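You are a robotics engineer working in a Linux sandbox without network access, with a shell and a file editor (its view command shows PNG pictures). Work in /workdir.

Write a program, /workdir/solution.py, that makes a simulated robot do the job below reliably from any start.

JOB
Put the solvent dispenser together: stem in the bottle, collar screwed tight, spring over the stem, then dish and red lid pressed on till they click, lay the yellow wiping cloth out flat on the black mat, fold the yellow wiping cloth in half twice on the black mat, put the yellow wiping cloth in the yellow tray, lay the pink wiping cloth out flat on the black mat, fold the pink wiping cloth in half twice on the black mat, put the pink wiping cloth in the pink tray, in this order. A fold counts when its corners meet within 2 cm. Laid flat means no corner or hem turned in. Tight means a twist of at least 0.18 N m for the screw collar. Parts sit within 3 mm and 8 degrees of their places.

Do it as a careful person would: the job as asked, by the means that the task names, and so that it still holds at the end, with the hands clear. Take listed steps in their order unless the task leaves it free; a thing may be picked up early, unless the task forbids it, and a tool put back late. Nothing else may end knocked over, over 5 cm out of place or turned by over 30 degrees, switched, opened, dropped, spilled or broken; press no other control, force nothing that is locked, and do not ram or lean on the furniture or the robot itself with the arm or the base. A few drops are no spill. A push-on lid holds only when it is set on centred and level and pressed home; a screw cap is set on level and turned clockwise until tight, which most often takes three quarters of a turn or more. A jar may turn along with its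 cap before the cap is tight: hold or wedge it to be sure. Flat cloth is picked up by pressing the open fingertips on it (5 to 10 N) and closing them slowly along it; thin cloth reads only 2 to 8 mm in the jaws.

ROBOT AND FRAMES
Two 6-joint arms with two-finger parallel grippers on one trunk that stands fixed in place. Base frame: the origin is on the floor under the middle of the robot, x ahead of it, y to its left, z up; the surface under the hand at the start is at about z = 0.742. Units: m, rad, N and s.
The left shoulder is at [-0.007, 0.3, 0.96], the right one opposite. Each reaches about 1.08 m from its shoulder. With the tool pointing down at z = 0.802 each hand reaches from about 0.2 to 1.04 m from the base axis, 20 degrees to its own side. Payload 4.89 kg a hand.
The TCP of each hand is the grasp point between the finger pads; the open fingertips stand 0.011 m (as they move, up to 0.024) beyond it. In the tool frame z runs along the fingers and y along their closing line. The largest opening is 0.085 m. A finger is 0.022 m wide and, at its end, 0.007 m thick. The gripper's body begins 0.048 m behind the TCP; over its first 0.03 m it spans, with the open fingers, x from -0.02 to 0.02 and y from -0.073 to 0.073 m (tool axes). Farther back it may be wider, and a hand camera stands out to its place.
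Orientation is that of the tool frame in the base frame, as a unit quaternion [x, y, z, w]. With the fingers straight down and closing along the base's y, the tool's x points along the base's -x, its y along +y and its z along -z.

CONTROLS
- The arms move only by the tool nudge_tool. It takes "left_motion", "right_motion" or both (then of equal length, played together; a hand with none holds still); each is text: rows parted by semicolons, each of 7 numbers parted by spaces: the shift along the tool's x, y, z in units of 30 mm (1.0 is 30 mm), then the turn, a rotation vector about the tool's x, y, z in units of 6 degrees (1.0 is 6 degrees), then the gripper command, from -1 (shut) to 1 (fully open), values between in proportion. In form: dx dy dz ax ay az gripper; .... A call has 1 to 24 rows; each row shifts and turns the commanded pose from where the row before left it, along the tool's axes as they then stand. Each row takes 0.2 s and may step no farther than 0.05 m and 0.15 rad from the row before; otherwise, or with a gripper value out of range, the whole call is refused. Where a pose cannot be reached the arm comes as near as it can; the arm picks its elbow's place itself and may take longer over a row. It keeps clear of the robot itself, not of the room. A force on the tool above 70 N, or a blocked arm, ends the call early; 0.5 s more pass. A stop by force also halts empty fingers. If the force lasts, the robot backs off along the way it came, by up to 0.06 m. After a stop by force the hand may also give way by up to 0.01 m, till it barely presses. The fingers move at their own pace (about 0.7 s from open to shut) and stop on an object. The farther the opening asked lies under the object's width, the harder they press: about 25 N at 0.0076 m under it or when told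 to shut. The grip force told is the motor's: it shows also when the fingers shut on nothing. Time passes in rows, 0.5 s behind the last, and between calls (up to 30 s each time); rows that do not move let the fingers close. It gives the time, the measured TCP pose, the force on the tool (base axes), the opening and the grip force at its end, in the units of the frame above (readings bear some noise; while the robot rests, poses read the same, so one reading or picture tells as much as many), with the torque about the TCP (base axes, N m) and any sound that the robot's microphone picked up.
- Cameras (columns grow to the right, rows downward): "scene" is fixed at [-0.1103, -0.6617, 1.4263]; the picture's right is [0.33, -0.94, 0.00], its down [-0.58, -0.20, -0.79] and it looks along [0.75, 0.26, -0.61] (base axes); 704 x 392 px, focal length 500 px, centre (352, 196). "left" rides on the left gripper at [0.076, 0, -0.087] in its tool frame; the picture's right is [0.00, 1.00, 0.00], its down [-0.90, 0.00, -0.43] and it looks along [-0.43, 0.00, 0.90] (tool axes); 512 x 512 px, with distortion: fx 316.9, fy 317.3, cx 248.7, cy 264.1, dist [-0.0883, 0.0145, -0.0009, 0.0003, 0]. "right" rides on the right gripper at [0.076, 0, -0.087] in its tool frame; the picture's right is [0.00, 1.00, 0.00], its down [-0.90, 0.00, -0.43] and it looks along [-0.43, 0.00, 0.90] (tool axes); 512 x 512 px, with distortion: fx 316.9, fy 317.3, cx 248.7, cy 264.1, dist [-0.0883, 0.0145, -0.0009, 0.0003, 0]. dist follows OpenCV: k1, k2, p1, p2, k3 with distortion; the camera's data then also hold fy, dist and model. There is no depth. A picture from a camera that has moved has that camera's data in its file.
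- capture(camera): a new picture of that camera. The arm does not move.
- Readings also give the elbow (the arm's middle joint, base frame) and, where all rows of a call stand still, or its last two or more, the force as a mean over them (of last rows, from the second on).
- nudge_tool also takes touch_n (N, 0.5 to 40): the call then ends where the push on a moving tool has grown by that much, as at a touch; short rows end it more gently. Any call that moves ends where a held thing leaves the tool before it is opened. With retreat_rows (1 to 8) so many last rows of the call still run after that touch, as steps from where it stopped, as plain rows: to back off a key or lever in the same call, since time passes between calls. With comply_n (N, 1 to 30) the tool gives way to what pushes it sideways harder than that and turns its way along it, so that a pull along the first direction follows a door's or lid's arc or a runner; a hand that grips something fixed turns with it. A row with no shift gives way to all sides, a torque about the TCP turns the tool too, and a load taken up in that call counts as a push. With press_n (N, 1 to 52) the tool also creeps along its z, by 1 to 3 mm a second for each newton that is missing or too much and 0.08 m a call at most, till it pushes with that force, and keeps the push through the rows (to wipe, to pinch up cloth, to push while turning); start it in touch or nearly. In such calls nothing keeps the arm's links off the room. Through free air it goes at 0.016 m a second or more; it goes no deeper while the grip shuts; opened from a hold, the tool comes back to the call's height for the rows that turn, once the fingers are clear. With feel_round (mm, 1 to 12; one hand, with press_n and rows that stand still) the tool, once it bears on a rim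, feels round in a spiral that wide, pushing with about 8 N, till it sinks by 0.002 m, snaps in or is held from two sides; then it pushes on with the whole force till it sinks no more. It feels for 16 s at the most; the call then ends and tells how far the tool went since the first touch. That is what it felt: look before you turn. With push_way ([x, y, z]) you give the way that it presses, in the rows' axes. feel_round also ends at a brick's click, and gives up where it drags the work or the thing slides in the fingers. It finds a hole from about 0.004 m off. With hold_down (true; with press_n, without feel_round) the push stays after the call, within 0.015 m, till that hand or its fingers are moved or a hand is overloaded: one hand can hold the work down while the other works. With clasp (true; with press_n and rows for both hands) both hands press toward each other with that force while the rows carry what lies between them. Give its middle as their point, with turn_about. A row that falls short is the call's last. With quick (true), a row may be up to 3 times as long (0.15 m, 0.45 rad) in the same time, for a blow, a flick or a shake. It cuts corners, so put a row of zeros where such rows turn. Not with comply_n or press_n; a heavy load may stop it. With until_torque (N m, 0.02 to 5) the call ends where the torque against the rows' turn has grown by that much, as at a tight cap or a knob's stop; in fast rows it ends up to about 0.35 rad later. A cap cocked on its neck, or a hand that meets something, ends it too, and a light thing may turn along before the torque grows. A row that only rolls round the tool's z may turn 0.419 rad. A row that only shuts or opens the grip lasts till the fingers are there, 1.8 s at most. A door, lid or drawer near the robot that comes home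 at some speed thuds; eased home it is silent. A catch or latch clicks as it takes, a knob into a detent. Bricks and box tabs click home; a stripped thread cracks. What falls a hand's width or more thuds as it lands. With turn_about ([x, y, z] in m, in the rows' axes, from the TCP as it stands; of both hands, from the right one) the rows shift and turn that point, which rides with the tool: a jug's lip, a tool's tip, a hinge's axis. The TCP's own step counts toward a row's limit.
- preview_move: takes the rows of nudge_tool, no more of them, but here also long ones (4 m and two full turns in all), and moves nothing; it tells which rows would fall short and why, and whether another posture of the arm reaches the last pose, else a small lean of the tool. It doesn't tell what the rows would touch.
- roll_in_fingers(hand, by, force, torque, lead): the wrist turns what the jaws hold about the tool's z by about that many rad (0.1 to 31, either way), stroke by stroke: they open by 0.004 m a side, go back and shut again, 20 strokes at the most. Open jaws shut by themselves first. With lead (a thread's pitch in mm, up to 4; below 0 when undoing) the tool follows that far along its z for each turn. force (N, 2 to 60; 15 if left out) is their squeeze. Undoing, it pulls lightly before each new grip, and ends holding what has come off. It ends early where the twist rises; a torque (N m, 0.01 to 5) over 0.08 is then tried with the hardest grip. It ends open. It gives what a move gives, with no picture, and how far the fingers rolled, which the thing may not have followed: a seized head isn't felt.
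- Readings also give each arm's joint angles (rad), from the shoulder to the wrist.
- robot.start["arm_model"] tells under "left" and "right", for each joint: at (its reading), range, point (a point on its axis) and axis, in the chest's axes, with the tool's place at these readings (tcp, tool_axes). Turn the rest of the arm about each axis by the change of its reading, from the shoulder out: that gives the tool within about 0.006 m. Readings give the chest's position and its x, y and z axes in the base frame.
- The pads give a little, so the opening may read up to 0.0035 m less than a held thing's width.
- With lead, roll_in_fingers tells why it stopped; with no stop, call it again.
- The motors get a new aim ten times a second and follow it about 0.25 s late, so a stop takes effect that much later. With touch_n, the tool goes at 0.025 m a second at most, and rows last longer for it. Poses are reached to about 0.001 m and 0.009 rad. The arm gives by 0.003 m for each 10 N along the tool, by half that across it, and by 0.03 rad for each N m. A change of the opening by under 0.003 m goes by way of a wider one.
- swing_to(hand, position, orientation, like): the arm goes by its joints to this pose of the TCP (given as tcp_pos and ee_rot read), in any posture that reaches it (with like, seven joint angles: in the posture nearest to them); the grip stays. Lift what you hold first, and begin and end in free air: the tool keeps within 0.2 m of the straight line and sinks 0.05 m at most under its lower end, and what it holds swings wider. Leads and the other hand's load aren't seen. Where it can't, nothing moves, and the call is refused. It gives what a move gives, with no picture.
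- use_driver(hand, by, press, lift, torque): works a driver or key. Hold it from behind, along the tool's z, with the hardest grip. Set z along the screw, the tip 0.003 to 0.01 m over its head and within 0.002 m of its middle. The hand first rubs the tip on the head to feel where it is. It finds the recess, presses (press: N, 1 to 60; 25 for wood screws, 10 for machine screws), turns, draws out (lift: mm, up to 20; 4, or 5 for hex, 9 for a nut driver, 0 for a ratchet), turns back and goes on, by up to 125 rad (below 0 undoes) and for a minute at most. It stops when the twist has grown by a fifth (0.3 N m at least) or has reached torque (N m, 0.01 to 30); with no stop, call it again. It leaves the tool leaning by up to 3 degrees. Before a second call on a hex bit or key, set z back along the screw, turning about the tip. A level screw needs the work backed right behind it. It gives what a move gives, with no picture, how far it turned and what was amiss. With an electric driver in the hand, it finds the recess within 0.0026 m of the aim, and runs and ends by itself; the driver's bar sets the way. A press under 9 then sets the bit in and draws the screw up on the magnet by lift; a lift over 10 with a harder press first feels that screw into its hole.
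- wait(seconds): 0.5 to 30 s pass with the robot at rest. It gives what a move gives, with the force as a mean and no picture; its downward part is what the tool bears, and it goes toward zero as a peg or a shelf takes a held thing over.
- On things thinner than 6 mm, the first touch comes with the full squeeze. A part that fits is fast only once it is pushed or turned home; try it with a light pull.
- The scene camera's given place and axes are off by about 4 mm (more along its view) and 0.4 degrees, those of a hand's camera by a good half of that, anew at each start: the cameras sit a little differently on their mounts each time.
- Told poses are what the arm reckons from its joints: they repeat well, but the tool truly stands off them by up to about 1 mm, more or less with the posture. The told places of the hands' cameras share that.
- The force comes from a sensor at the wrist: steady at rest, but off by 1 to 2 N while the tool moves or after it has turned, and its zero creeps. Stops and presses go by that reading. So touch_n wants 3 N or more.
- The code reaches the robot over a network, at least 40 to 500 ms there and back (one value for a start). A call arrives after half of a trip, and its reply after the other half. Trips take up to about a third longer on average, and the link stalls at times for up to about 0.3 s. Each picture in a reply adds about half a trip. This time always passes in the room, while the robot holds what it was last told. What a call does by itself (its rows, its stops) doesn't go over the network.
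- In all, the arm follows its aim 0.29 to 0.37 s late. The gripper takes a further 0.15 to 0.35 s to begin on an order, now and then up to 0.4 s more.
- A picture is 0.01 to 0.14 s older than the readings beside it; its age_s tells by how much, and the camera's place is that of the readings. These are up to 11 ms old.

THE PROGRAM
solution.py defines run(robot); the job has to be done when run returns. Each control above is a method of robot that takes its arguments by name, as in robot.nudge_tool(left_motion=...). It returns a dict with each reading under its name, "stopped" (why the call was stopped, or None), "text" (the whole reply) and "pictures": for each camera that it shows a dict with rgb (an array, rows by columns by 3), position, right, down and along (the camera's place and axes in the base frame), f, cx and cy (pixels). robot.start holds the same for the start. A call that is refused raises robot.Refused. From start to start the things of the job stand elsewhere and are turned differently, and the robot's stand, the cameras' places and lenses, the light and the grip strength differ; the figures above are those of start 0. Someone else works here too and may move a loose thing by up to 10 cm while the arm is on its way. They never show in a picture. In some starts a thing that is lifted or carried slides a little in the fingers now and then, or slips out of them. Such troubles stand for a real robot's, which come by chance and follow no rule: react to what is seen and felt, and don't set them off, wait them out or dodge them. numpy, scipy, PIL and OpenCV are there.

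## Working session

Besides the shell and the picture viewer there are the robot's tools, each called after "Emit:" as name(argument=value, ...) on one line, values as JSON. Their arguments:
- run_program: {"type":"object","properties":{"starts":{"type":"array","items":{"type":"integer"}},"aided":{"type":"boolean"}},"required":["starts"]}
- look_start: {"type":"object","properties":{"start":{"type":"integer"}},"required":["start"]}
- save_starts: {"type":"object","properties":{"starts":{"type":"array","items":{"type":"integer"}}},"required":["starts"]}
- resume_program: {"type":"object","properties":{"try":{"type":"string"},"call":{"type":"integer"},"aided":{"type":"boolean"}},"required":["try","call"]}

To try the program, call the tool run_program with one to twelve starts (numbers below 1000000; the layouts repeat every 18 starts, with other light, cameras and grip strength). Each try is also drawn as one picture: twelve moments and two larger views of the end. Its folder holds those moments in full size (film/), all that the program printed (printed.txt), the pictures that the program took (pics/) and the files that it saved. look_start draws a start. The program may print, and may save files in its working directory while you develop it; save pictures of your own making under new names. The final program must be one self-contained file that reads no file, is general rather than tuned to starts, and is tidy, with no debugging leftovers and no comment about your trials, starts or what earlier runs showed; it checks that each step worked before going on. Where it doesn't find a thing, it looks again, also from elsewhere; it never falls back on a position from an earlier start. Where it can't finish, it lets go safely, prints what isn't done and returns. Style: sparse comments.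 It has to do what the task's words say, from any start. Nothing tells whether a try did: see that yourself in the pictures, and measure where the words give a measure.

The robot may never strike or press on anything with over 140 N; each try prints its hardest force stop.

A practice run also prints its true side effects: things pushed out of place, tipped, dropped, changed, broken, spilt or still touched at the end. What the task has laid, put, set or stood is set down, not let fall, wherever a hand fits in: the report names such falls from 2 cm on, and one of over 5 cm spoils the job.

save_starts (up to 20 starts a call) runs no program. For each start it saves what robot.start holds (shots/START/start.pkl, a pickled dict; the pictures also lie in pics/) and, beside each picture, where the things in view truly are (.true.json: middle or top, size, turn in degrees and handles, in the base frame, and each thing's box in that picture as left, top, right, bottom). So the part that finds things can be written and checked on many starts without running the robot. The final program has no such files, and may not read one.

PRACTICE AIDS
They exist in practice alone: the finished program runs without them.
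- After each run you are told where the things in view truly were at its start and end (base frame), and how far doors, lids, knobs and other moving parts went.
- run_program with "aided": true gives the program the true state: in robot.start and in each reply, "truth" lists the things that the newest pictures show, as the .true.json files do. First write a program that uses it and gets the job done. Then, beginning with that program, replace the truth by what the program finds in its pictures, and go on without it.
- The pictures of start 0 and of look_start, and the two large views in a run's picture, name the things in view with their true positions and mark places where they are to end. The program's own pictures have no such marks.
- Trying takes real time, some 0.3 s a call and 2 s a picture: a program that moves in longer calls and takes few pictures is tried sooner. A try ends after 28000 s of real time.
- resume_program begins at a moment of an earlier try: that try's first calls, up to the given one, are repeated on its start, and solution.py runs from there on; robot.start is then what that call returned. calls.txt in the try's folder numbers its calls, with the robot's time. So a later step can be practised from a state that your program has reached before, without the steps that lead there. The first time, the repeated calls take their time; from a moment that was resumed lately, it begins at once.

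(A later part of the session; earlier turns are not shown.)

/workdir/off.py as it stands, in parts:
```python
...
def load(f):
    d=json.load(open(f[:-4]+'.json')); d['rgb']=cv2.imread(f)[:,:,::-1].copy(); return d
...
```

```bash
cd /workdir; cat src/disp.py; cat src/dbg.py; cat build.sh
```

```text
HOVER_Z = 0.915
SHAFT_Z = 0.863
STEM_GRIP = -0.046
STEM_PITCH = math.radians(60)


def hand_points(opening):
    """Points on the fingers, the gripper's body and the camera, in the tool frame."""
    tip = tip_length(opening)
    out = []
    for back in np.arange(0, 0.075, 0.008):
        outer = np.interp(back, (0.015, 0.06), (opening / 2 + 0.008, 0.05 + 0.27 * opening))
        out += [(x, side * y, tip - back) for x in (-0.013, 0, 0.013) for side in (-1, 1) for y in (opening / 2, outer)]
    out += [(x, y, -0.048) for x in (-0.02, 0.02) for y in np.linspace(-0.065, 0.065, 9)]
    for a in np.arange(12) * math.pi / 6:
        out += [(0.042 * math.cos(a), 0.042 * math.sin(a), -0.075)]
        out += [(0.076 + r * math.cos(a), r * math.sin(a), -0.075) for r in (0.012, 0.028)]
    return np.array(out)


def clearance(points, cylinders):
    """The least distance from the points to upright cylinders (centre, radius, top)."""
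    c = np.array([(p[0], p[1], r, top) for p, r, top in cylinders])
    side = np.linalg.norm(points[:, None, :2] - c[:, :2], axis=-1) - c[:, 2]
    above = points[:, None, 2] - c[:, 3]
    return float(np.where((side > 0) & (above > 0), np.hypot(side, above), np.maximum(side, above)).min())


class Dispenser:
    """Puts the dispenser together with the right hand."""

    def __init__(self, rig, mat):
        self.rig, self.mat = rig, mat
        self.neck = self.post = None
        self.top = NECK_Z
        self.loose = ["stem", "collar", "spring", "dish", "lid"]
        self.fitted = []
        self.places = {}
        self.tip_way = 0.0
        self.soft = []

    def go(self, *marks, **options):
        return self.rig.move("right", *marks, **options)

    def travel(self, p, R, opening=None):
        """Rises clear of the bottle and goes to a pose above the table."""
        now, held = self.rig.pose("right")
        marks = [self.rig.leaning("right", at(now, HOVER_Z), held)] if now[2] < HOVER_Z - 0.01 else []
        return self.go(*marks, self.rig.leaning("right", p, R) + (() if opening is None else (opening,)))

    def floor(self, p):
        return MAT_Z if np.abs(p - self.mat)[:2].max() < MAT_SIDE / 2 + 0.01 else TABLE_Z

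    def towers(self, margin=0.0):
        out = []
        if self.neck is not None:
            out += [(self.neck, 0.028 + margin, 0.815), (self.neck, (0.015 if self.top == NECK_Z else 0.022) + margin, self.top)]
        if self.post is not None:
            out.append((self.post, 0.015 + margin, POST_Z))
        return out

    def obstacles(self, but):
        out = self.towers() + [(p, 0.004, 0.775) for p in self.soft]
        for name, p in self.places.items():
            if name == "stem" and but != name:
                out += [(p + heading(self.tip_way) * s, 0.008, 0.765) for s in np.linspace(-0.055, 0.055, 8)]
            elif name != but:
                out.append((p, PARTS[name][0], TABLE_Z + PARTS[name][1]))
        return out

    def spot(self, view, name, near, half):
        """Notes where the picture shows the part, if it does."""
        if name == "stem":
            p, way, score = find_stem(view, near, half, self.towers(0.003))
            if score > 0.42:
                self.places[name], self.tip_way = p, way
            return score > 0.42
        p, score = find_part(view, name, near, half, self.towers(0.003))
        if score > 0.52:
            self.places[name] = p
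        return score > 0.52

    def survey(self, wanted):
        """Looks over the table from one place after another till the wanted things are found."""
        middle = self.mat + vec(0.2, 0.05, 0)
        for dx, dy, z, yaw in ((0.19, 0.0, 1.06, 0), (0.25, 0.16, 1.02, 0), (0.29, -0.08, 1.0, 0), (0.0, 0.05, 1.06, 0),
                               (0.3, 0.05, 1.0, 1.5), (0.3, 0.1, 1.0, -1.5), (0.05, -0.12, 1.0, 0), (0.05, 0.25, 1.0, 0)):
            self.travel(at(self.mat + vec(dx, dy, 0), z), down(yaw), GAP_MAX)
            view = self.rig.look("right")
            if self.neck is None:
                p, score = find_bottle(view, middle, 0.25)
                self.neck = at(p, NECK_Z) if score > 0.55 else None
            if self.post is None:
                p, score = find_post(view, middle, 0.25)
                self.post = p if score > 0.8 else None
            for name in self.loose:
                if name not in self.places:
                    self.spot(view, name, middle, 0.33)
            if self.neck is not None and self.post is not None and all(name in self.places for name in wanted):
                return
        if self.neck is None or any(name not in self.places for name in wanted):
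            raise Trouble("not all parts of the dispenser were found")

    def calibrate(self):
        """Sees the neck from three sides, which also tells how the camera sits on its mount."""
        for _ in range(3):
            seen, effects = [], []
            for yaw, beyond in ((-1.5, 0.0), (0.0, 0.0), (1.5, 0.0), (1.5, 0.075)):
                self.travel(at(self.neck + heading(yaw) * beyond, 0.925), down(yaw), GAP_MAX)
                view = self.rig.look("right")
                p, score = find_bottle(view, self.neck, 0.12)
                p, fit = edge_fit(view, at(p, NECK_Z), [(-view.shades.light, 0.011, NECK_Z, 0, 0.3)], 0.005)
                if score > 0.4 and fit > 0.7:
                    ray = p - view.pos
                    seen.append(p[:2])
                    effects.append(np.c_[np.eye(2), np.c_[np.eye(2), -ray[:2] / ray[2]] @ self.rig.pose("right")[1]])
                    self.neck = p
            if len(seen) == 4:
                x = np.linalg.lstsq(np.vstack(effects), np.concatenate(seen), rcond=None)[0]
                log("calib", x, np.vstack(effects) @ x - np.concatenate(seen))
                if np.abs(np.vstack(effects) @ x - np.concatenate(seen)).max() < 0.001 and norm(x[2:]) < 0.012:
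                    self.neck = at(x, NECK_Z)
                    self.rig.bias["right"] += x[2:]
                    return
            self.neck = None
            self.survey(())
        raise Trouble("the bottle's neck was not found")

    def grasps(self, name):
        """Ways to take a part: (cost, TCP, orientation, opening, width)."""
        p = self.places[name]
        floor = self.floor(p)
        if name != "stem":
            width = 2 * PARTS[name][0]
            for yaw in np.radians(np.arange(-165, 166, 15)):
                for pitch in np.radians((0, 6, -6, 12, -12, 18, -18)):
                    R = down(yaw, pitch)
                    tip = at(p, floor + (0.005 if name == "dish" else 0.003) + 0.011 * abs(math.sin(pitch)))
                    tip += at(R[:, 2], 0) * 0.007
                    yield 0.1 * abs(yaw) + 3 * abs(pitch), tip - R[:, 2] * tip_length(width), R, width + 0.016, width
            return
        axis = heading(self.tip_way) * math.cos(STEM_SLOPE) - UP * math.sin(STEM_SLOPE)
        middle = at(p, floor + 0.011)
        R = down(wrap(self.tip_way + math.pi), STEM_PITCH + STEM_SLOPE - math.pi / 2)
        yield 0.0, middle + axis * STEM_GRIP - R[:, 2] * (tip_length(0.012) - 0.007), R, 0.036, 0.012
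        for yaw in (wrap(self.tip_way), wrap(self.tip_way + math.pi)):
            for pitch in np.radians((0, 10, -10, 20, -20)):
                for roll in np.radians((0, 8, -8, 16, -16)):
                    R = down(yaw, pitch, roll)
                    for along, width in ((-0.044, 0.012), (-0.012, 0.021)):
                        cost = 0.6 + 0.1 * abs(yaw) + abs(pitch) + 2 * abs(roll) + 0.2 * (width > 0.02)
                        yield cost, middle + axis * along - R[:, 2] * (tip_length(width) - 0.006), R, width + 0.02, width

    def choose(self, name):
        obstacles = self.obstacles(name)
        ranked = []
        for cost, p, R, opening, width in self.grasps(name):
            room = clearance(p + hand_points(opening) @ R.T, obstacles)
            if abs(angles(R)[0]) < 2.95:
                ranked.append((cost + 150 * max(0.0, 0.01 - room) + 400 * max(0.0, 0.002 - room), p, R, opening, width))
        for grasp in sorted(ranked, key=lambda g: g[0]):
            if all(self.rig.reaches("right", grasp[1] + UP * dz, grasp[2]) for dz in (0, 0.03)):
                return grasp[1:]
        raise Trouble("the %s lies out of reach" % name)

    def examine(self, name):
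        """Looks at the part from above its noted place; true if it still lies there."""
        before = self.places.pop(name)
        view = self.rig.look("right")
        if not self.spot(view, name, before, 0.03) and not self.spot(view, name, before, 0.13):
            return False
        if name != "stem":
            self.places[name], fit = refine_part(view, name, self.places[name], self.floor(self.places[name]))
            if fit < 0.35:
                del self.places[name]
                return False
        plan = Plan(view, self.places[name], 0.1, 0.76, 0.008)
        cloth = (plan.of(view.shades.pink) > 0.7) & plan.seen & ~plan.behind(self.towers(0.004))
        self.soft = list(plan.P[cloth])
        return norm((self.places[name] - before)[:2]) < 0.025

    def pick(self, name):
        """Takes the part; returns the pose in which it was gripped."""
        rig = self.rig
        for _ in range(8):
            if name not in self.places:
                self.survey([name])
            p, R, opening, width = self.choose(name)
            self.travel(at(self.places[name], HOVER_Z - 0.02), down(angles(R)[0]), GAP_MAX)
            if not self.examine(name):
                continue
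            p, R, opening, width = self.choose(name)
            self.go(rig.leaning("right", at(p, HOVER_Z - 0.02), R) + (opening,), (p + UP * 0.03, R))
            if not self.go((p, R), step=0.01, touch_n=8) and abs(rig.grip("right", 0) - width + 0.001) < 0.003:
                tell(rig, "picked " + name)
                return rig.pose("right")
            tell(rig, "missed " + name)
            rig.grip("right", opening)
            self.go((p + UP * 0.03, R))
        raise Trouble("the %s could not be picked up" % name)

    def lift(self, p, R, z=HOVER_Z):
        return self.go((p + UP * 0.03, R), self.rig.leaning("right", at(p, z), R))

    def relay_stem(self, p, R):
        """Lays the stem on a free part of the mat, its tip toward the robot's side."""
        centre = self.places.pop("stem")
        others = self.obstacles("stem")
        spots = [self.mat + vec(dx, dy, 0) for dx in (-0.08, -0.02) for dy in (0, -0.07, 0.07)]
        spot = max(spots, key=lambda s: min(0.1, clearance(s[None], others)))
        yaw = angles(R)[0]
        spins = [wrap(way - self.tip_way) for way in np.radians(np.arange(100, 261, 10))]
        spin = min(spins, key=lambda a: abs(yaw + a) + 0.3 * abs(a))
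        Z = turn(UP * spin)
        goal = at(spot + Z @ (p - centre), p[2] + MAT_Z - self.floor(centre))
        self.lift(p, R)
        self.go((at(goal, HOVER_Z), Z @ R), (goal + UP * 0.012, Z @ R))
        self.go((goal - UP * 0.001, Z @ R), step=0.005, touch_n=4)
        self.rig.grip("right", 0.04)
        self.places["stem"], self.tip_way = spot, wrap(self.tip_way + spin)

    def aim(self, R):
        """Measures where the bottle stands now, by what is on top of it."""
        for attempt in range(4):
            self.travel(at(self.neck + vec(0.035, 0, 0), 0.935 + 0.04 * (attempt == 1)), R)
            view = self.rig.look("right")
            keep(self.rig, "aim")
            p, fit = edge_fit(view, self.neck, top_edges(view, self.fitted), 0.008)
            log("aim", self.fitted[-1:], p, fit)
            if fit > 0.45 and norm(p - self.neck) < 0.007:
                self.neck = p
                return view
            self.neck = p if fit > 0.45 else at(find_white(view, self.neck, 0.13)[0], NECK_Z)
        raise Trouble("the bottle was not found again")

    def done(self, name, top):
        self.fitted.append(name)
        self.loose.remove(name)
        self.places.pop(name, None)
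        self.top = top

    def put_stem(self):
        rig = self.rig
        for _ in range(4):
            p, R = self.pick("stem")
            if abs(angles(R)[1] + math.pi / 2 - STEM_PITCH - STEM_SLOPE) < 0.015:
                break
            self.relay_stem(p, R)
        rig.look("right"); keep(rig, "gripstem")
        self.lift(p, R)
        self.aim(down(0.0))
        upright = down(0.0, STEM_PITCH)
        seat = self.neck + UP * (-0.026 - STEM_GRIP) - upright[:, 2] * (tip_length(0.012) - 0.007)
        self.go((seat + UP * 0.115, down(0.0, 0.4)), (seat + UP * 0.105, upright))
        rig.look("right"); keep(rig, "overstem")
        self.go((seat + UP * 0.035, upright), step=0.02)
        self.go((seat - UP * 0.002, upright), step=0.006, touch_n=5)
        tell(rig, "stem in"); log("seat", seat)
        rig.grip("right", 0.045)
        self.go((seat + UP * 0.02 - upright[:, 2] * 0.03, upright), (seat + UP * 0.08 - upright[:, 2] * 0.04, upright))
        self.done("stem", SHAFT_Z)

    def bring(self, name, meets, rests):
        """Takes a round part and lowers it over the bottle, from where its foot meets it to where it rests."""
        rig = self.rig
        p, R = self.pick(name)
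        centre = self.places.pop(name)
        rig.look("right"); keep(rig, "grip" + name)
        offset = turn(UP * -angles(R)[0]) @ (p - at(centre, self.floor(centre))) * vec(1, 0, 1)
        self.lift(p, R)
        R = down(0.0, angles(R)[1])
        self.aim(R)
        self.go((at(self.neck, 0.895) + offset, R), (at(self.neck, meets + 0.005) + offset, R), step=0.025)
        self.go((at(self.neck, rests - 0.003) + offset, R), step=0.004, touch_n=4)
        tell(rig, "sink %.4f" % (rig.pose("right")[0][2] - offset[2] - rests))
        for _ in range(2):
            if rig.pose("right")[0][2] - offset[2] < rests + 0.002:
                break
            rig.press("right", 8, **(dict(feel_round=3) if _ else {}))
            tell(rig, "feel %.4f" % (rig.pose("right")[0][2] - offset[2] - rests))
        rig.ease("right")

    def put_collar(self):
        rig = self.rig
        self.bring("collar", 0.847, 0.8255)
        axis = at(self.neck, 0.8495)
        for stroke in range(4):
            rig.grip("right", 0.054)
            self.go((axis, down(2.7)), swing=0.4)
            rig.grip("right", 0)
            rig.press("right", 22); tell(rig, "press")
            p = rig.pose("right")[0]
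            stopped = self.go((p, down(-2.7)), swing=0.25, press_n=22, until_torque=0.25); tell(rig, "turn")
            rig.ease("right")
            if stopped:
                break
        rig.grip("right", 0.06)
        self.done("collar", SHAFT_Z)

    def push_home(self, z):
        rig = self.rig
        self.go((at(self.neck, z + 0.04), down()))
        rig.grip("right", 0)
        self.go((at(self.neck, z + 0.02), down()), step=0.005, touch_n=4); tell(rig, "touch")
        for f in (15, 28, 40):
            rig.press("right", f, rows=5); tell(rig, "push %.4f" % (rig.pose("right")[0][2] - 0.0237 - z))
            if "snap" in rig.now["text"]:
                break
        rig.ease("right")

    def assemble(self):
        rig = self.rig
        self.survey(self.loose)
        self.calibrate()
        self.put_stem()
        self.put_collar(); things(rig, "bottle", "collar")
        self.bring("spring", 0.863, 0.841)
        rig.grip("right", 0.04); self.done("spring", SHAFT_Z)
        self.bring("dish", 0.863, 0.8585)
        rig.grip("right", 0.06); self.done("dish", 0.878)
        self.push_home(0.8778); things(rig, "bottle", "dish")
        self.bring("lid", 0.878, 0.866)
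        rig.grip("right", 0.065); self.done("lid", 0.882)
        self.push_home(0.882)
        self.aim(down())


def find_the_mat(rig):
    for x, y, z in ((0.52, -0.41, 1.17), (0.6, -0.3, 1.2), (0.6, -0.5, 1.2)):
        rig.play({"left": [(vec(0.36, 0.25, 1.05), down())], "right": [(vec(x, y, z), down(0, -0.2), GAP_MAX)]})
        mat = find_mat(rig.look("right"))
        if mat is not None:
            return mat
    raise Trouble("the black mat was not found")


def log(*a):
    with open("log.txt", "a") as f:
        print(*[np.round(x, 4).tolist() if isinstance(x, (np.ndarray, float)) else x for x in a], file=f)


def show(rig, tag="", hand="right"):
    n = rig.now
    extra = {k: v for k, v in n.items() if not k.startswith(("left_", "right_", "chest", "right joints", "left joints", "stopped", "stops so", "hardest")) and k not in ("text", "time_s", "pictures", "truth", "arm_model")}
    log(tag, hand[0], "t", n["time_s"], "p", n[hand + "_tcp_pos"], "F", n[hand + "_ft_force"], "gap", n[hand + "_finger_gap"], (n["stopped"] or "")[:90], extra or "")


def truth(reply, name):
    for t in reply.get("truth", []):
        if t["name"] == name:
            return t


def variant(robot, n):
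    return int(round(robot.start["pictures"]["scene"]["position"][0] * 1e4)) % n


_saved = [0]
def save(tag, im):
    _saved[0] += 1
    cv2.imwrite("v%02d_%s.png" % (_saved[0], tag), im[:, :, ::-1] if im.ndim == 3 else im)


import json
def shot(g, cam, tag):
    r = g.robot.capture(camera=cam)
    d = r["pictures"][cam]
    _saved[0] += 1
    name = "s%02d_%s" % (_saved[0], tag)
    cv2.imwrite(name + ".png", d["rgb"][:, :, ::-1])
    meta = {k: (v.tolist() if isinstance(v, np.ndarray) else v) for k, v in d.items() if k != "rgb"}
    meta["truth"] = r.get("truth", [])
    if cam in HANDS:
        meta["tcp"], meta["tool"] = [x.tolist() for x in g.pose(cam)]
        meta["gap"] = g.gap(cam)
    json.dump(meta, open(name + ".json", "w"), default=str)
    return View(d), r


def tell(rig, tag, h="right"):
    n = rig.now
    log(tag, n["time_s"], n[h + "_tcp_pos"], "yaw %.2f" % angles(rig.pose(h)[1])[0], "F", n[h + "_ft_force"], "Tz", n[h + "_torque"][2], "gap", n[h + "_finger_gap"], ("STOP" + n["stopped"].split(":")[1][:28] if n["stopped"] and ":" in n["stopped"] else n["stopped"] or ""), [l[:120] for l in n["text"].split("\n") if not l.startswith(("left", "right", "time", "chest", "stopped"))] or "")


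def things(rig, *names):
    r = rig.robot.capture(camera="scene")
    log("   ", [(t["name"].split()[-1], t.get("centre"), t.get("yaw"), t.get("tilt")) for t in r.get("truth", []) if any(k in t["name"] for k in names)])


def keep(g, tag):
    cam, d = next(iter(g.shot["pictures"].items()))
    _saved[0] += 1
    name = "s%02d_%s" % (_saved[0], tag)
    cv2.imwrite(name + ".png", d["rgb"][:, :, ::-1])
    meta = {k: (v.tolist() if isinstance(v, np.ndarray) else v) for k, v in d.items() if k != "rgb"}
    meta["truth"] = g.shot.get("truth", [])
    meta["tcp"], meta["tool"] = [x.tolist() for x in g.pose(cam)]
    meta["position"] = (np.array(d["position"]) - g.pose(cam)[1] @ g.bias[cam]).tolist()
    meta["gap"] = g.gap(cam)
    json.dump(meta, open(name + ".json", "w"), default=str)


def _traced(self, name, **args):
    self.now = n = getattr(self.robot, name)(**args)
    with open("trace.txt", "a") as f:
        for h in HANDS:
            if h + "_motion" in args or args.get("hand") == h:
                opts = {k: v for k, v in args.items() if "motion" not in k and k not in ("hand", "push_way")}
                print(n["time_s"], h[0], "n%d" % (args.get(h + "_motion", "").count(";") + 1), n[h + "_tcp_pos"], np.round(angles(self.pose(h)[1]), 2).tolist(), "F", n[h + "_ft_force"], "Tz", n[h + "_torque"][2], "gap", n[h + "_finger_gap"], n[h + "_grip_force"], opts or "",
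                      (n["stopped"] or "").split(":")[-1][:45], [l[:80] for l in n["text"].split("\n") if not l.startswith(("left_", "right_", "right joints", "left joints", "time", "chest", "stopped"))] or "", file=f)
    return n
Rig.call = _traced
#!/bin/bash
# usage: build.sh part1 part2 ...   (concatenates src/*.py into solution.py)
cd /workdir; : > solution.py; for p in "$@"; do cat src/$p.py >> solution.py; done; python3 -m py_compile solution.py && wc -l solution.py
```

```bash
cd /workdir; cat src/c0.py; cat src/x3.py; cat r.sh; cat mont.py; cat off.py
```

```text
TIP = 0.0237
RES = 0.001

def tint(rgb, colour):
    f = cv2.GaussianBlur(rgb.astype(np.float32), (0, 0), 0.8) + 6
    r, g, b = f[..., 0], f[..., 1], f[..., 2]
    if colour == "yellow":
        return np.minimum((np.minimum(r, g) - b) / r / 0.36, (r / g - 0.75) / 0.2)
    return np.minimum((r - g) / r / 0.17, (b - g) / r / 0.05)

class Plan:
    def __init__(self, view, centre, half=0.3, z=0.745):
        n = int(2 * half / RES)
        self.o = vec(centre[0] + half, centre[1] + half)
        J, I = np.meshgrid(np.arange(n), np.arange(n))
        self.P = np.stack([self.o[0] - I * RES, self.o[1] - J * RES, np.full(I.shape, z)], -1)
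        self.view = view
        self.rgb = view.sample(view.rgb, self.P)
    def world(self, ji):
        ji = np.asarray(ji, float)
        return np.stack([self.o[0] - ji[..., 1] * RES, self.o[1] - ji[..., 0] * RES, np.zeros(ji.shape[:-1])], -1)
    def pixel(self, p):
        return (int(round((self.o[1] - p[1]) / RES)), int(round((self.o[0] - p[0]) / RES)))

def outline(view, colour, centre, ymin):
    pl = Plan(view, centre)
    m = (view.sample(tint(view.rgb, colour), pl.P) > 1) & (pl.P[..., 1] > ymin)
    m = cv2.morphologyEx(m.astype(np.uint8), cv2.MORPH_OPEN, np.ones((3, 3)))
    cs, _ = cv2.findContours(m, cv2.RETR_EXTERNAL, cv2.CHAIN_APPROX_NONE)
    c = max(cs, key=cv2.contourArea)
    pts = pl.world(ndimage.gaussian_filter1d(c[:, 0].astype(float), 1.5, axis=0, mode="wrap"))
    s = np.r_[0, np.cumsum(np.linalg.norm(np.diff(np.vstack([pts, pts[:1]]), axis=0), axis=1))]
    t = np.arange(0, s[-1], 0.001)
    pts = np.stack([np.interp(t, s[:-1], pts[:, k]) for k in range(3)], -1)
    if np.cross(pts, np.roll(pts, -1, 0))[:, 2].sum() < 0:
        pts = pts[::-1]
    return pl, pts, cv2.contourArea(c) * RES ** 2

def corners(pts, arm=35):
    n = len(pts)
    def ang(k):
        a, b = pts - np.roll(pts, k, 0), np.roll(pts, -k, 0) - pts
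        return np.arctan2(np.cross(a, b)[:, 2], (a * b).sum(1))
    t = ang(arm) + ang(10)
    out = []
    for i in np.flatnonzero((t == ndimage.maximum_filter1d(t, 31, mode="wrap")) & (ang(arm) > 0.8)):
        a, b = unit(pts[(i - arm) % n] - pts[i]), unit(pts[(i + arm) % n] - pts[i])
        out.append(dict(p=pts[i], i=i, into=unit(a + b), a=a, b=b, wide=math.pi - ang(arm)[i], sharp=math.pi - ang(8)[i]))
    return out

def draw(pl, pts, cs, t, tag, marks=()):
    im = pl.rgb.copy()
    for c in cs:
        cv2.circle(im, pl.pixel(c["p"]), 5, (0, 255, 255), 1); cv2.putText(im, "%d/%d" % (math.degrees(c["wide"]), math.degrees(c["sharp"])), pl.pixel(c["p"]), 0, 0.5, (255, 255, 255), 1)
    for k, c in enumerate(t["own_corners"] if t else []):
        cv2.circle(im, pl.pixel(c), 4, (255, 0, 0), -1)
    for m in marks: cv2.circle(im, pl.pixel(m), 5, (0, 0, 255), -1)
    if t: cv2.putText(im, "%.2f" % t["lies_open"], (5, 590), 0, 1, (255, 255, 255), 2)
    save(tag, im)

def snap(g, cam, colour):
    r = g.robot.capture(camera=cam)
    t = truth(r, colour + " wiping cloth"); log("TRUTH", t and (t["own_corners"], t["lies_open"], t["top_z"]))
    return View(r["pictures"][cam]), t

def fit(g, hand, tip, R):
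    k = g.kin[hand]
    for a in np.radians(np.arange(0, 70, 3)):
        R1 = lean(R, tip - k.point[0], a)
        p = tip - R1[:, 2] * TIP
        q = k.inverse(p, R1, g.joints(hand))
        if q is not None and q[2] > 0.3:
            return p, R1
    log("unreachable", hand, tip)
    return tip - R[:, 2] * TIP, R

def pinch(g, spots, o=0.055, n=4, f=7):
    low = {}
    for h, (c, R) in spots.items():
        low[h] = at(c, MAT_Z + 0.004 + 0.011 * abs(R[2, 0])) - R[:, 2] * 0.0195
    g.play({h: [(low[h] + UP * 0.07, R, o), (low[h] + UP * 0.02, R), (low[h], R)] for h, (c, R) in spots.items()})
    for h in spots: show(g, "down", h)
    for h, (c, R) in spots.items():
        p = g.pose(h)[0]
        g.play({h: [(p, R)] * 3 + [(p, R, x) for x in np.linspace(o, 0, n + 1)[1:]] + [(p, R, 0)]}, press_n=f, push_way=list(R.T @ -UP))
        show(g, "pinch", h)


def tip_of(g, h):
    p, R = g.pose(h); return p + R[:, 2] * TIP

def hanging(v, colour, anchor):
    m = (tint(v.rgb, colour) > 1).astype(np.uint8)
    J, I = np.meshgrid(np.arange(0, 512), np.arange(0, 512))
    r = v.rays(np.stack([J, I], -1))
    n = unit(at(anchor - v.pos, 0))
    P = v.pos + r * (((anchor - v.pos) @ n) / np.maximum(r @ n, 1e-3))[..., None]
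    m &= (np.linalg.norm((P - anchor)[..., :2], axis=-1) < 0.16) & (r[..., 2] / np.linalg.norm(r[..., :2], axis=-1) > -0.12)
    m = cv2.morphologyEx(m, cv2.MORPH_OPEN, np.ones((3, 3)))
    k, lab, st, _ = cv2.connectedComponentsWithStats(m)
    if k < 2: return None
    m = lab == 1 + np.argmax(st[1:, 4])
    z = np.where(m, P[..., 2], 9)
    low = z < z.min() + 0.0015
    uv = vec(J[low].mean(), I[low].mean())
    return uv, P[low].mean(0)

def meet(views, uvs):
    A, b = np.zeros((3, 3)), np.zeros(3)
    Ms = []
    for v, uv in zip(views, uvs):
        d = unit(v.rays(uv)); M = np.eye(3) - np.outer(d, d); A += M; b += M @ v.pos; Ms.append(M)
    p = np.linalg.solve(A, b)
    return p, max(norm(M @ (p - v.pos)) for M, v in zip(Ms, views))

def mark(v, t, tag, uv=None):
    im = v.rgb.copy()
    for k, c in enumerate(t["own_corners"] if t else []):
        q = tuple(int(x) for x in v.project(c)); cv2.circle(im, q, 4, ((255, 0, 0), (0, 0, 255))[k % 2], -1)
    if uv is not None: cv2.circle(im, (int(uv[0]), int(uv[1])), 7, (0, 255, 255), 1)
    save(tag, im[::-1, ::-1])

def shake(g, h):
    p, R = g.pose(h); g.opening[h] = 0
    poses = [(p + UP * z, R, 0) for z in (-0.08, 0.03, -0.08, 0.03, -0.08, 0, 0)]
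    g.call("nudge_tool", **{h + "_motion": ";".join(g.rows(h, poses))}, quick=True); show(g, "shake", h)

PITCH = math.radians(68)
AZ = {"left": -0.95, "right": 1.0}

def grab_low(g, taker, holder, colour, W):
    az = AZ[taker]
    def station(a, z, d=0.15):
        return (at(W - heading(a) * d, z), down(a, PITCH), 0.085)
    g.move(taker, station(az - 0.3, 0.95, 0.17)); show(g, "station", taker)
    v, t = snap(g, taker, colour); uv, p = hanging(v, colour, W); mark(v, t, "h0", uv); log("low", p)
    hp, hR = g.pose(holder)
    g.move(holder, (hp + UP * (0.935 - p[2]), hR))
    v1, t = snap(g, taker, colour); uv1, p = hanging(v1, colour, W); mark(v1, t, "h1", uv1)
    g.move(taker, station(az + 0.3, 0.95, 0.17)); show(g, "station", taker)
    v2, t = snap(g, taker, colour); uv2, p = hanging(v2, colour, W); mark(v2, t, "h2", uv2)
    p, err = meet([v1, v2], [uv1, uv2]); log("tip", p, err)
    R = down(az, PITCH); goal = p + UP * 0.022 - R[:, 2] * 0.008
    g.move(taker, (goal - heading(az) * 0.10, R), (goal, R), step=0.03)
    g.grip(taker, 0); show(g, "grab", taker)
    v, t = snap(g, taker, colour); mark(v, t, "got")

def swap(g, taker, holder, W):
    tp, hp = tip_of(g, taker), tip_of(g, holder)
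    L = min(norm(hp - tp), 0.26)
    s = 1 if taker == "left" else -1
    e = heading(1.9) * s
    mid = at(W, 1.13)
    Rt = down(AZ[taker], 0.6); Rh = down(AZ[holder], 0.6)
    def P(t, R): return (t - R[:, 2] * TIP, R)
    paths = {taker: [], holder: []}
    for a in (-0.9, -0.3, 0.2):
        d = (e * math.cos(a) + UP * math.sin(a)) * L / 2
        f = min(1, (a + 1.57) / 1.2)
        paths[taker].append(P(mid + d, down(AZ[taker], PITCH + (0.6 - PITCH) * f))); paths[holder].append(P(mid - d, Rh))
    g.play(paths); show(g, "swap", taker); show(g, "swap", holder)
    g.grip(holder, 0.085)
    g.play({holder: [(at(W - heading(AZ[holder]) * 0.22, 1.08), Rh)], taker: [g.pose(taker)]})
    g.play({holder: [(at(W - heading(AZ[holder] - 0.3) * 0.2, 0.97), down(AZ[holder] - 0.3, PITCH))], taker: [P(at(W, 1.29), Rt)]}); show(g, "hold", taker); show(g, "hold", holder)

def run(robot):
    g = Rig(robot)
    var = variant(robot, 3)
    colour = ("yellow", "pink", "pink")[var]
    log("var", colour)
    mat = np.array(truth(robot.start, "black mat")["top"])
    c = mat + (vec(-0.07, 0.32, 0) if colour == "yellow" else vec(0.19, 0.33, 0))
    park = (vec(0.36, 0.2, 1.05), down(-0.8, 0.5))
    g.play({"left": [park], "right": [(at(c, 1.0) - vec(0.03, 0.1, 0), down(0.0))]})
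    v, t = snap(g, "right", colour)
    pl, pts, area = outline(v, colour, c, mat[1] - 0.19)
    cs = corners(pts)
    best = min(cs, key=lambda k: abs(k["wide"] - 1.5) + abs(k["sharp"] - 1.6))
    spot = best["p"] + best["into"] * 0.038
    yaw = near = (bearing(best["into"]) + math.pi / 2) % math.pi - math.pi / 2
    g.move("right", (at(spot, 0.88), down(yaw), 0.055))
    pinch(g, {"right": (spot, down(yaw))}, n=2)
    W = vec(0.56, mat[1] + 0.22, 0)
    R = down(AZ["right"], 0.6)
    g.move("right", (at(spot, 0.85), down(yaw)), fit(g, "right", at((spot + W) / 2, 1.15), down(yaw / 2, 0.3)), (at(W, 1.29) - R[:, 2] * TIP, R)); show(g, "lift")
    shake(g, "right")
    grab_low(g, "left", "right", colour, W)
    swap(g, "left", "right", W)
    shake(g, "left")
    grab_low(g, "right", "left", colour, W)
    swap(g, "right", "left", W)
    g.move("left", (at(W - heading(AZ["left"]) * 0.22, 1.0), down(AZ["left"], 1.4)))
    for a in (1.0, 0.0, -1.0, -2.0):
        g.move("right", (at(W, 1.31), down(a)))
        g.call("wait", seconds=1)
        v, t = snap(g, "left", colour); mark(v, t, "turn")
#!/bin/bash
# r.sh cols scale glob : montage of the newest batch's saved pictures, one row per run; prints logs unless Q=1
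cd /workdir; B=${B:-$(ls runs | sort | tail -1 | cut -d_ -f1)}; F=""
for R in $(ls -d runs/${B}_* | sort -V); do
  [ -z "$Q" ] && { echo "== $R"; cut -c1-${W:-170} $R/log.txt | grep -E "${G:-.}"; }
  n=0; for f in $(ls $R/$3 2>/dev/null | tail -n ${T:-$1} | head -n $1); do F="$F $f$CROP"; n=$((n+1)); done
  while [ $n -lt $1 ]; do F="$F tmp/blank.png"; n=$((n+1)); done
done
python3 mont.py tmp/a.png $(( $1 * ${K:-1} )) $2 $F
import sys,cv2,numpy as np
# usage: mont.py out cols scale files...
out,cols,sc=sys.argv[1],int(sys.argv[2]),float(sys.argv[3])
ims=[]
for f in sys.argv[4:]:
    crop=None
    if '@' in f: f,c=f.split('@'); crop=list(map(int,c.split(',')))
    a=cv2.imread(f)
    if crop: a=a[crop[1]:crop[3],crop[0]:crop[2]]
    a=cv2.resize(a,None,fx=sc,fy=sc,interpolation=cv2.INTER_CUBIC if sc>1 else cv2.INTER_AREA)
    cv2.putText(a,f.split('/')[-1][:-4],(3,14),0,0.45,(0,255,255),1); ims.append(a)
H=max(a.shape[0] for a in ims);W=max(a.shape[1] for a in ims)
rows=(len(ims)+cols-1)//cols
M=np.zeros((rows*H,cols*W,3),np.uint8)
for i,a in enumerate(ims): M[i//cols*H:i//cols*H+a.shape[0],i%cols*W:i%cols*W+a.shape[1]]=a
cv2.imwrite(out,M)
import json,glob,sys,cv2,numpy as np
def src(*parts):
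    ns={}
    exec("\n".join(open(f'/workdir/src/{p}.py').read() for p in parts),ns); return ns
def load(f):
    d=json.load(open(f[:-4]+'.json')); d['rgb']=cv2.imread(f)[:,:,::-1].copy(); return d
def tr(d,name):
    for t in d.get('truth',[]):
        if t['name']==name: return t
def sheet(ims,cols,out='/workdir/tmp/a.png',sc=1):
    H=max(a.shape[0] for a in ims);W=max(a.shape[1] for a in ims)
    M=np.zeros(((len(ims)+cols-1)//cols*H,cols*W,3),np.uint8)
    for i,a in enumerate(ims):
        if a.ndim==2: a=np.dstack([a]*3)
        M[i//cols*H:i//cols*H+a.shape[0],i%cols*W:i%cols*W+a.shape[1]]=a
    if sc!=1: M=cv2.resize(M,None,fx=sc,fy=sc,interpolation=cv2.INTER_AREA if sc<1 else cv2.INTER_CUBIC)
    cv2.imwrite(out,M[:,:,::-1])
```

View /workdir/start0/pics/000_scene.png

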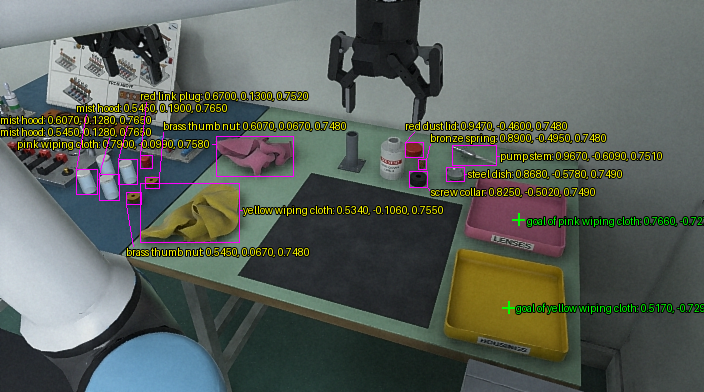

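```bash
cd /workdir; cat runs/013_start22/trace.txt | cut -c1-220 | tail -50; python3 - <<'E'
import json
d=json.load(open('shots/0/pics/000_scene.true.json')) if __import__('os').path.exists('shots/0/pics/000_scene.true.json') else None
print(d)
E
ls shots/0 shots/0/pics
```

```text
101.2 r n1 [0.7866, -0.4857, 0.851] [0.0, 0.01, -0.0] F [1.2, -1.4, 2.9] Tz -0.05 gap 0.0376 36.9   
103.4 r n1 [0.7865, -0.4855, 0.8511] [0.0, 0.01, -0.0] F [-0.1, -0.2, -0.5] Tz -0.01 gap 0.054 0.1   
105.9 r n7 [0.7858, -0.4845, 0.8478] [2.7, 0.01, 0.01] F [-1.5, 4.3, 1.8] Tz -0.02 gap 0.054 0.1   
108.3 r n1 [0.7858, -0.4847, 0.8479] [2.7, 0.01, 0.0] F [-2.0, 4.6, 4.9] Tz -0.01 gap 0.0384 36.6   
109.9 r n3 [0.7858, -0.4854, 0.8475] [2.7, 0.0, 0.01] F [-5.3, 1.8, 17.8] Tz -0.02 gap 0.0384 37.0 {'press_n': 18}  
113.1 r n8 [0.7865, -0.4851, 0.8461] [0.9, 0.0, -0.0] F [-2.6, 0.3, 15.8] Tz 0.03 gap 0.0384 37.1 {'press_n': 18}  
116.2 r n8 [0.7869, -0.4856, 0.8454] [-0.9, 0.0, 0.0] F [-1.3, -3.4, 15.5] Tz 0.04 gap 0.0384 37.4 {'press_n': 18}  
119.3 r n8 [0.7868, -0.4852, 0.8445] [-2.7, 0.0, 0.0] F [-0.6, -6.2, 17.4] Tz 0.04 gap 0.0384 36.4 {'press_n': 18}  
121.1 r n1 [0.7868, -0.4851, 0.8446] [-2.7, 0.0, 0.0] F [2.3, -6.6, 5.3] Tz 0.02 gap 0.0384 36.9   
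123.3 r n1 [0.7867, -0.4851, 0.8447] [-2.7, -0.0, 0.0] F [1.8, -4.2, -3.6] Tz 0.03 gap 0.0543 0.1   
127.1 r n14 [0.786, -0.4839, 0.8437] [2.7, 0.01, 0.0] F [-2.2, 4.5, 1.9] Tz -0.03 gap 0.0543 0.1   
129.4 r n1 [0.786, -0.4841, 0.8439] [2.7, 0.01, 0.0] F [-2.5, 4.4, 2.5] Tz -0.02 gap 0.0388 36.4   
131.1 r n3 [0.7863, -0.4842, 0.8437] [2.7, 0.01, 0.0] F [-5.7, 4.9, 18.6] Tz -0.03 gap 0.0388 36.6 {'press_n': 18}  
134.3 r n8 [0.7877, -0.4839, 0.843] [0.9, 0.01, -0.01] F [1.0, 2.8, 13.8] Tz 0.0 gap 0.0388 36.6 {'press_n': 18}  
137.5 r n8 [0.7881, -0.4855, 0.8423] [-0.9, 0.01, -0.0] F [1.1, -4.6, 16.3] Tz 0.02 gap 0.0388 36.8 {'press_n': 18}  
141.0 r n8 [0.7866, -0.485, 0.8413] [-2.7, -0.0, -0.0] F [-2.1, -5.3, 17.3] Tz 0.06 gap 0.0388 37.2 {'press_n': 18}  
142.8 r n1 [0.7868, -0.4851, 0.8414] [-2.7, -0.0, -0.0] F [1.7, -5.6, 4.7] Tz -0.02 gap 0.0388 36.8   
144.9 r n1 [0.7868, -0.485, 0.8415] [-2.7, -0.0, -0.0] F [2.0, -4.7, -4.0] Tz 0.01 gap 0.054 0.1   
148.7 r n14 [0.7859, -0.485, 0.8443] [2.7, 0.0, 0.0] F [-1.0, 4.7, 2.6] Tz -0.02 gap 0.054 0.1   
151.1 r n1 [0.7858, -0.485, 0.8441] [2.7, 0.01, 0.0] F [-1.4, 4.6, 1.7] Tz -0.03 gap 0.0388 36.6   
152.8 r n3 [0.7864, -0.4846, 0.8436] [2.7, 0.0, 0.0] F [-4.0, 6.7, 16.7] Tz -0.02 gap 0.0384 36.2 {'press_n': 18}  
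155.9 r n8 [0.7884, -0.4842, 0.8424] [0.9, 0.01, -0.0] F [2.5, 2.5, 15.0] Tz 0.04 gap 0.0384 36.1 {'press_n': 18}  
159.1 r n8 [0.7872, -0.485, 0.8424] [-0.89, 0.0, 0.0] F [1.7, -2.7, 16.6] Tz 0.26 gap 0.0384 36.4 {'press_n': 18}  
162.4 r n8 [0.7874, -0.485, 0.8423] [-2.7, 0.0, 0.0] F [2.1, -5.1, 17.7] Tz 0.36 gap 0.0384 36.8 {'press_n': 18}  
164.1 r n1 [0.7872, -0.485, 0.8424] [-2.71, 0.0, 0.0] F [4.6, -4.4, 5.5] Tz -0.01 gap 0.0384 36.3   
{'time_s': 0.0, 'things': [{'name': 'pump stem', 'centre': [0.967, -0.609, 0.751], 'size': [0.03, 0.03, 0.114], 'yaw': 172.0, 'tilt': 82, 'foot_top_z': [0.728, 0.774], 'box': [452, 145, 496, 165]}, {'name': 'bronze spring', 'centre': [0.89, -0.495, 0.748], 'size': [0.018, 0.018, 0.017], 'yaw': 4.0, 'tilt': 0, 'foot_top_z': [0.74, 0.757], 'box': [418, 159, 426, 169]}, {'name': 'screw collar', 'centre': [0.825, -0.502, 0.749], 'size': [0.039, 0.039, 0.018], 'yaw': 12.0, 'tilt': 0, 'foot_top_z': [0.74, 0.758], 'box': [409, 171, 427, 187]}, {'name': 'steel dish', 'centre': [0.868, -0.578, 0.749], 'size': [0.042, 0.042, 0.019], 'yaw': 90.0, 'tilt': 0, 'foot_top_z': [0.74, 0.759], 'box': [446, 167, 464, 181]}, {'name': 'red dust lid', 'centre': [0.947, -0.46, 0.748], 'size': [0.047, 0.047, 0.016], 'yaw': 152.0, 'tilt': 0, 'foot_top_z': [0.74, 0.756], 'box': [405, 142, 423, 157]}, {'name': 'yellow wiping cloth', 'centre': [0.534, -0.106, 0.755], 'corners': [[0.483, -0.166, 0.755], [0.632, -0.143, 0.764], [0.662, -0.058, 0.741], [0.454, -0.019, 0.742]], 'top_z': 0.786, 'own_corners': [[0.466, -0.011, 0.74], [0.477, -0.12, 0.741], [0.483, -0.166, 0.755], [0.662, -0.058, 0.741]], 'lies_open': 0.33, 'box': [140, 183, 239, 242]}, {'name': 'black mat', 'top': [0.6, -0.435, 0.742], 'size': [0.356, 0.346], 'yaw': -90.0}, {'name': 'yellow tray', 'top':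 [0.517, -0.729, 0.744], 'size': [0.184, 0.184], 'yaw': -86.0}, {'name': 'pink wiping cloth', 'centre': [0.79, -0.099, 0.758], 'corners': [[0.72, -0.135, 0.741], [0.819, -0.188, 0.744], [0.835, -0.005, 0.752], [0.794, 0.014, 0.741]], 'top_z': 0.797, 'own_corners': [[0.779, -0.095, 0.741], [0.834, -0.173, 0.779], [0.75, -0.104, 0.774], [0.823, -0.014, 0.741]], 'lies_open': 0.25, 'box': [216, 136, 293, 176]}, {'name': 'pink tray', 'top': [0.766, -0.727, 0.744], 'size': [0.184, 0.184], 'yaw': -90.0}, {'name': 'brass thumb nut', 'centre': [0.545, 0.067, 0.748], 'size': [0.028, 0.028, 0.016], 'yaw': -90.0, 'tilt': 0, 'foot_top_z': [0.74, 0.756], 'box': [126, 192, 141, 204]}, {'name': 'mist hood', 'centre': [0.545, 0.128, 0.765], 'size': [0.029, 0.029, 0.05], 'yaw': -90.0, 'tilt': 0, 'foot_top_z': [0.74, 0.79], 'box': [99, 174, 119, 200]}, {'name': 'brass thumb nut', 'centre': [0.607, 0.067, 0.748], 'size': [0.028, 0.028, 0.016], 'yaw': -90.0, 'tilt': 0, 'foot_top_z': [0.74, 0.756], 'box': [145, 177, 159, 188]}, {'name': 'mist hood', 'centre': [0.607, 0.128, 0.765], 'size': [0.029, 0.029, 0.05], 'yaw': -90.0, 'tilt': 0, 'foot_top_z': [0.74, 0.79], 'box': [118, 159, 137, 184]}, {'name': 'mist hood', 'centre': [0.545, 0.19, 0.765], 'size': [0.029, 0.029, 0.05], 'yaw': -90.0, 'tilt': 0, 'foot_top_z': [0.74, 0.79], 'box': [76, 169, 97, 194]}, {'name': 'red link plug', 'centre': [0.67, 0.13, 0.752], 'size': [0.022, 0.022, 0.024], 'yaw': -90.0, 'tilt': 0, 'foot_top_z': [0.74, 0.764], 'box': [140, 155, 152, 168]}]}
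shots/0:
pics
start.pkl

shots/0/pics:
000_left.json
000_left.png
000_left.true.json
000_right.json
000_right.png
000_right.true.json
000_scene.json
000_scene.png
000_scene.true.json
```

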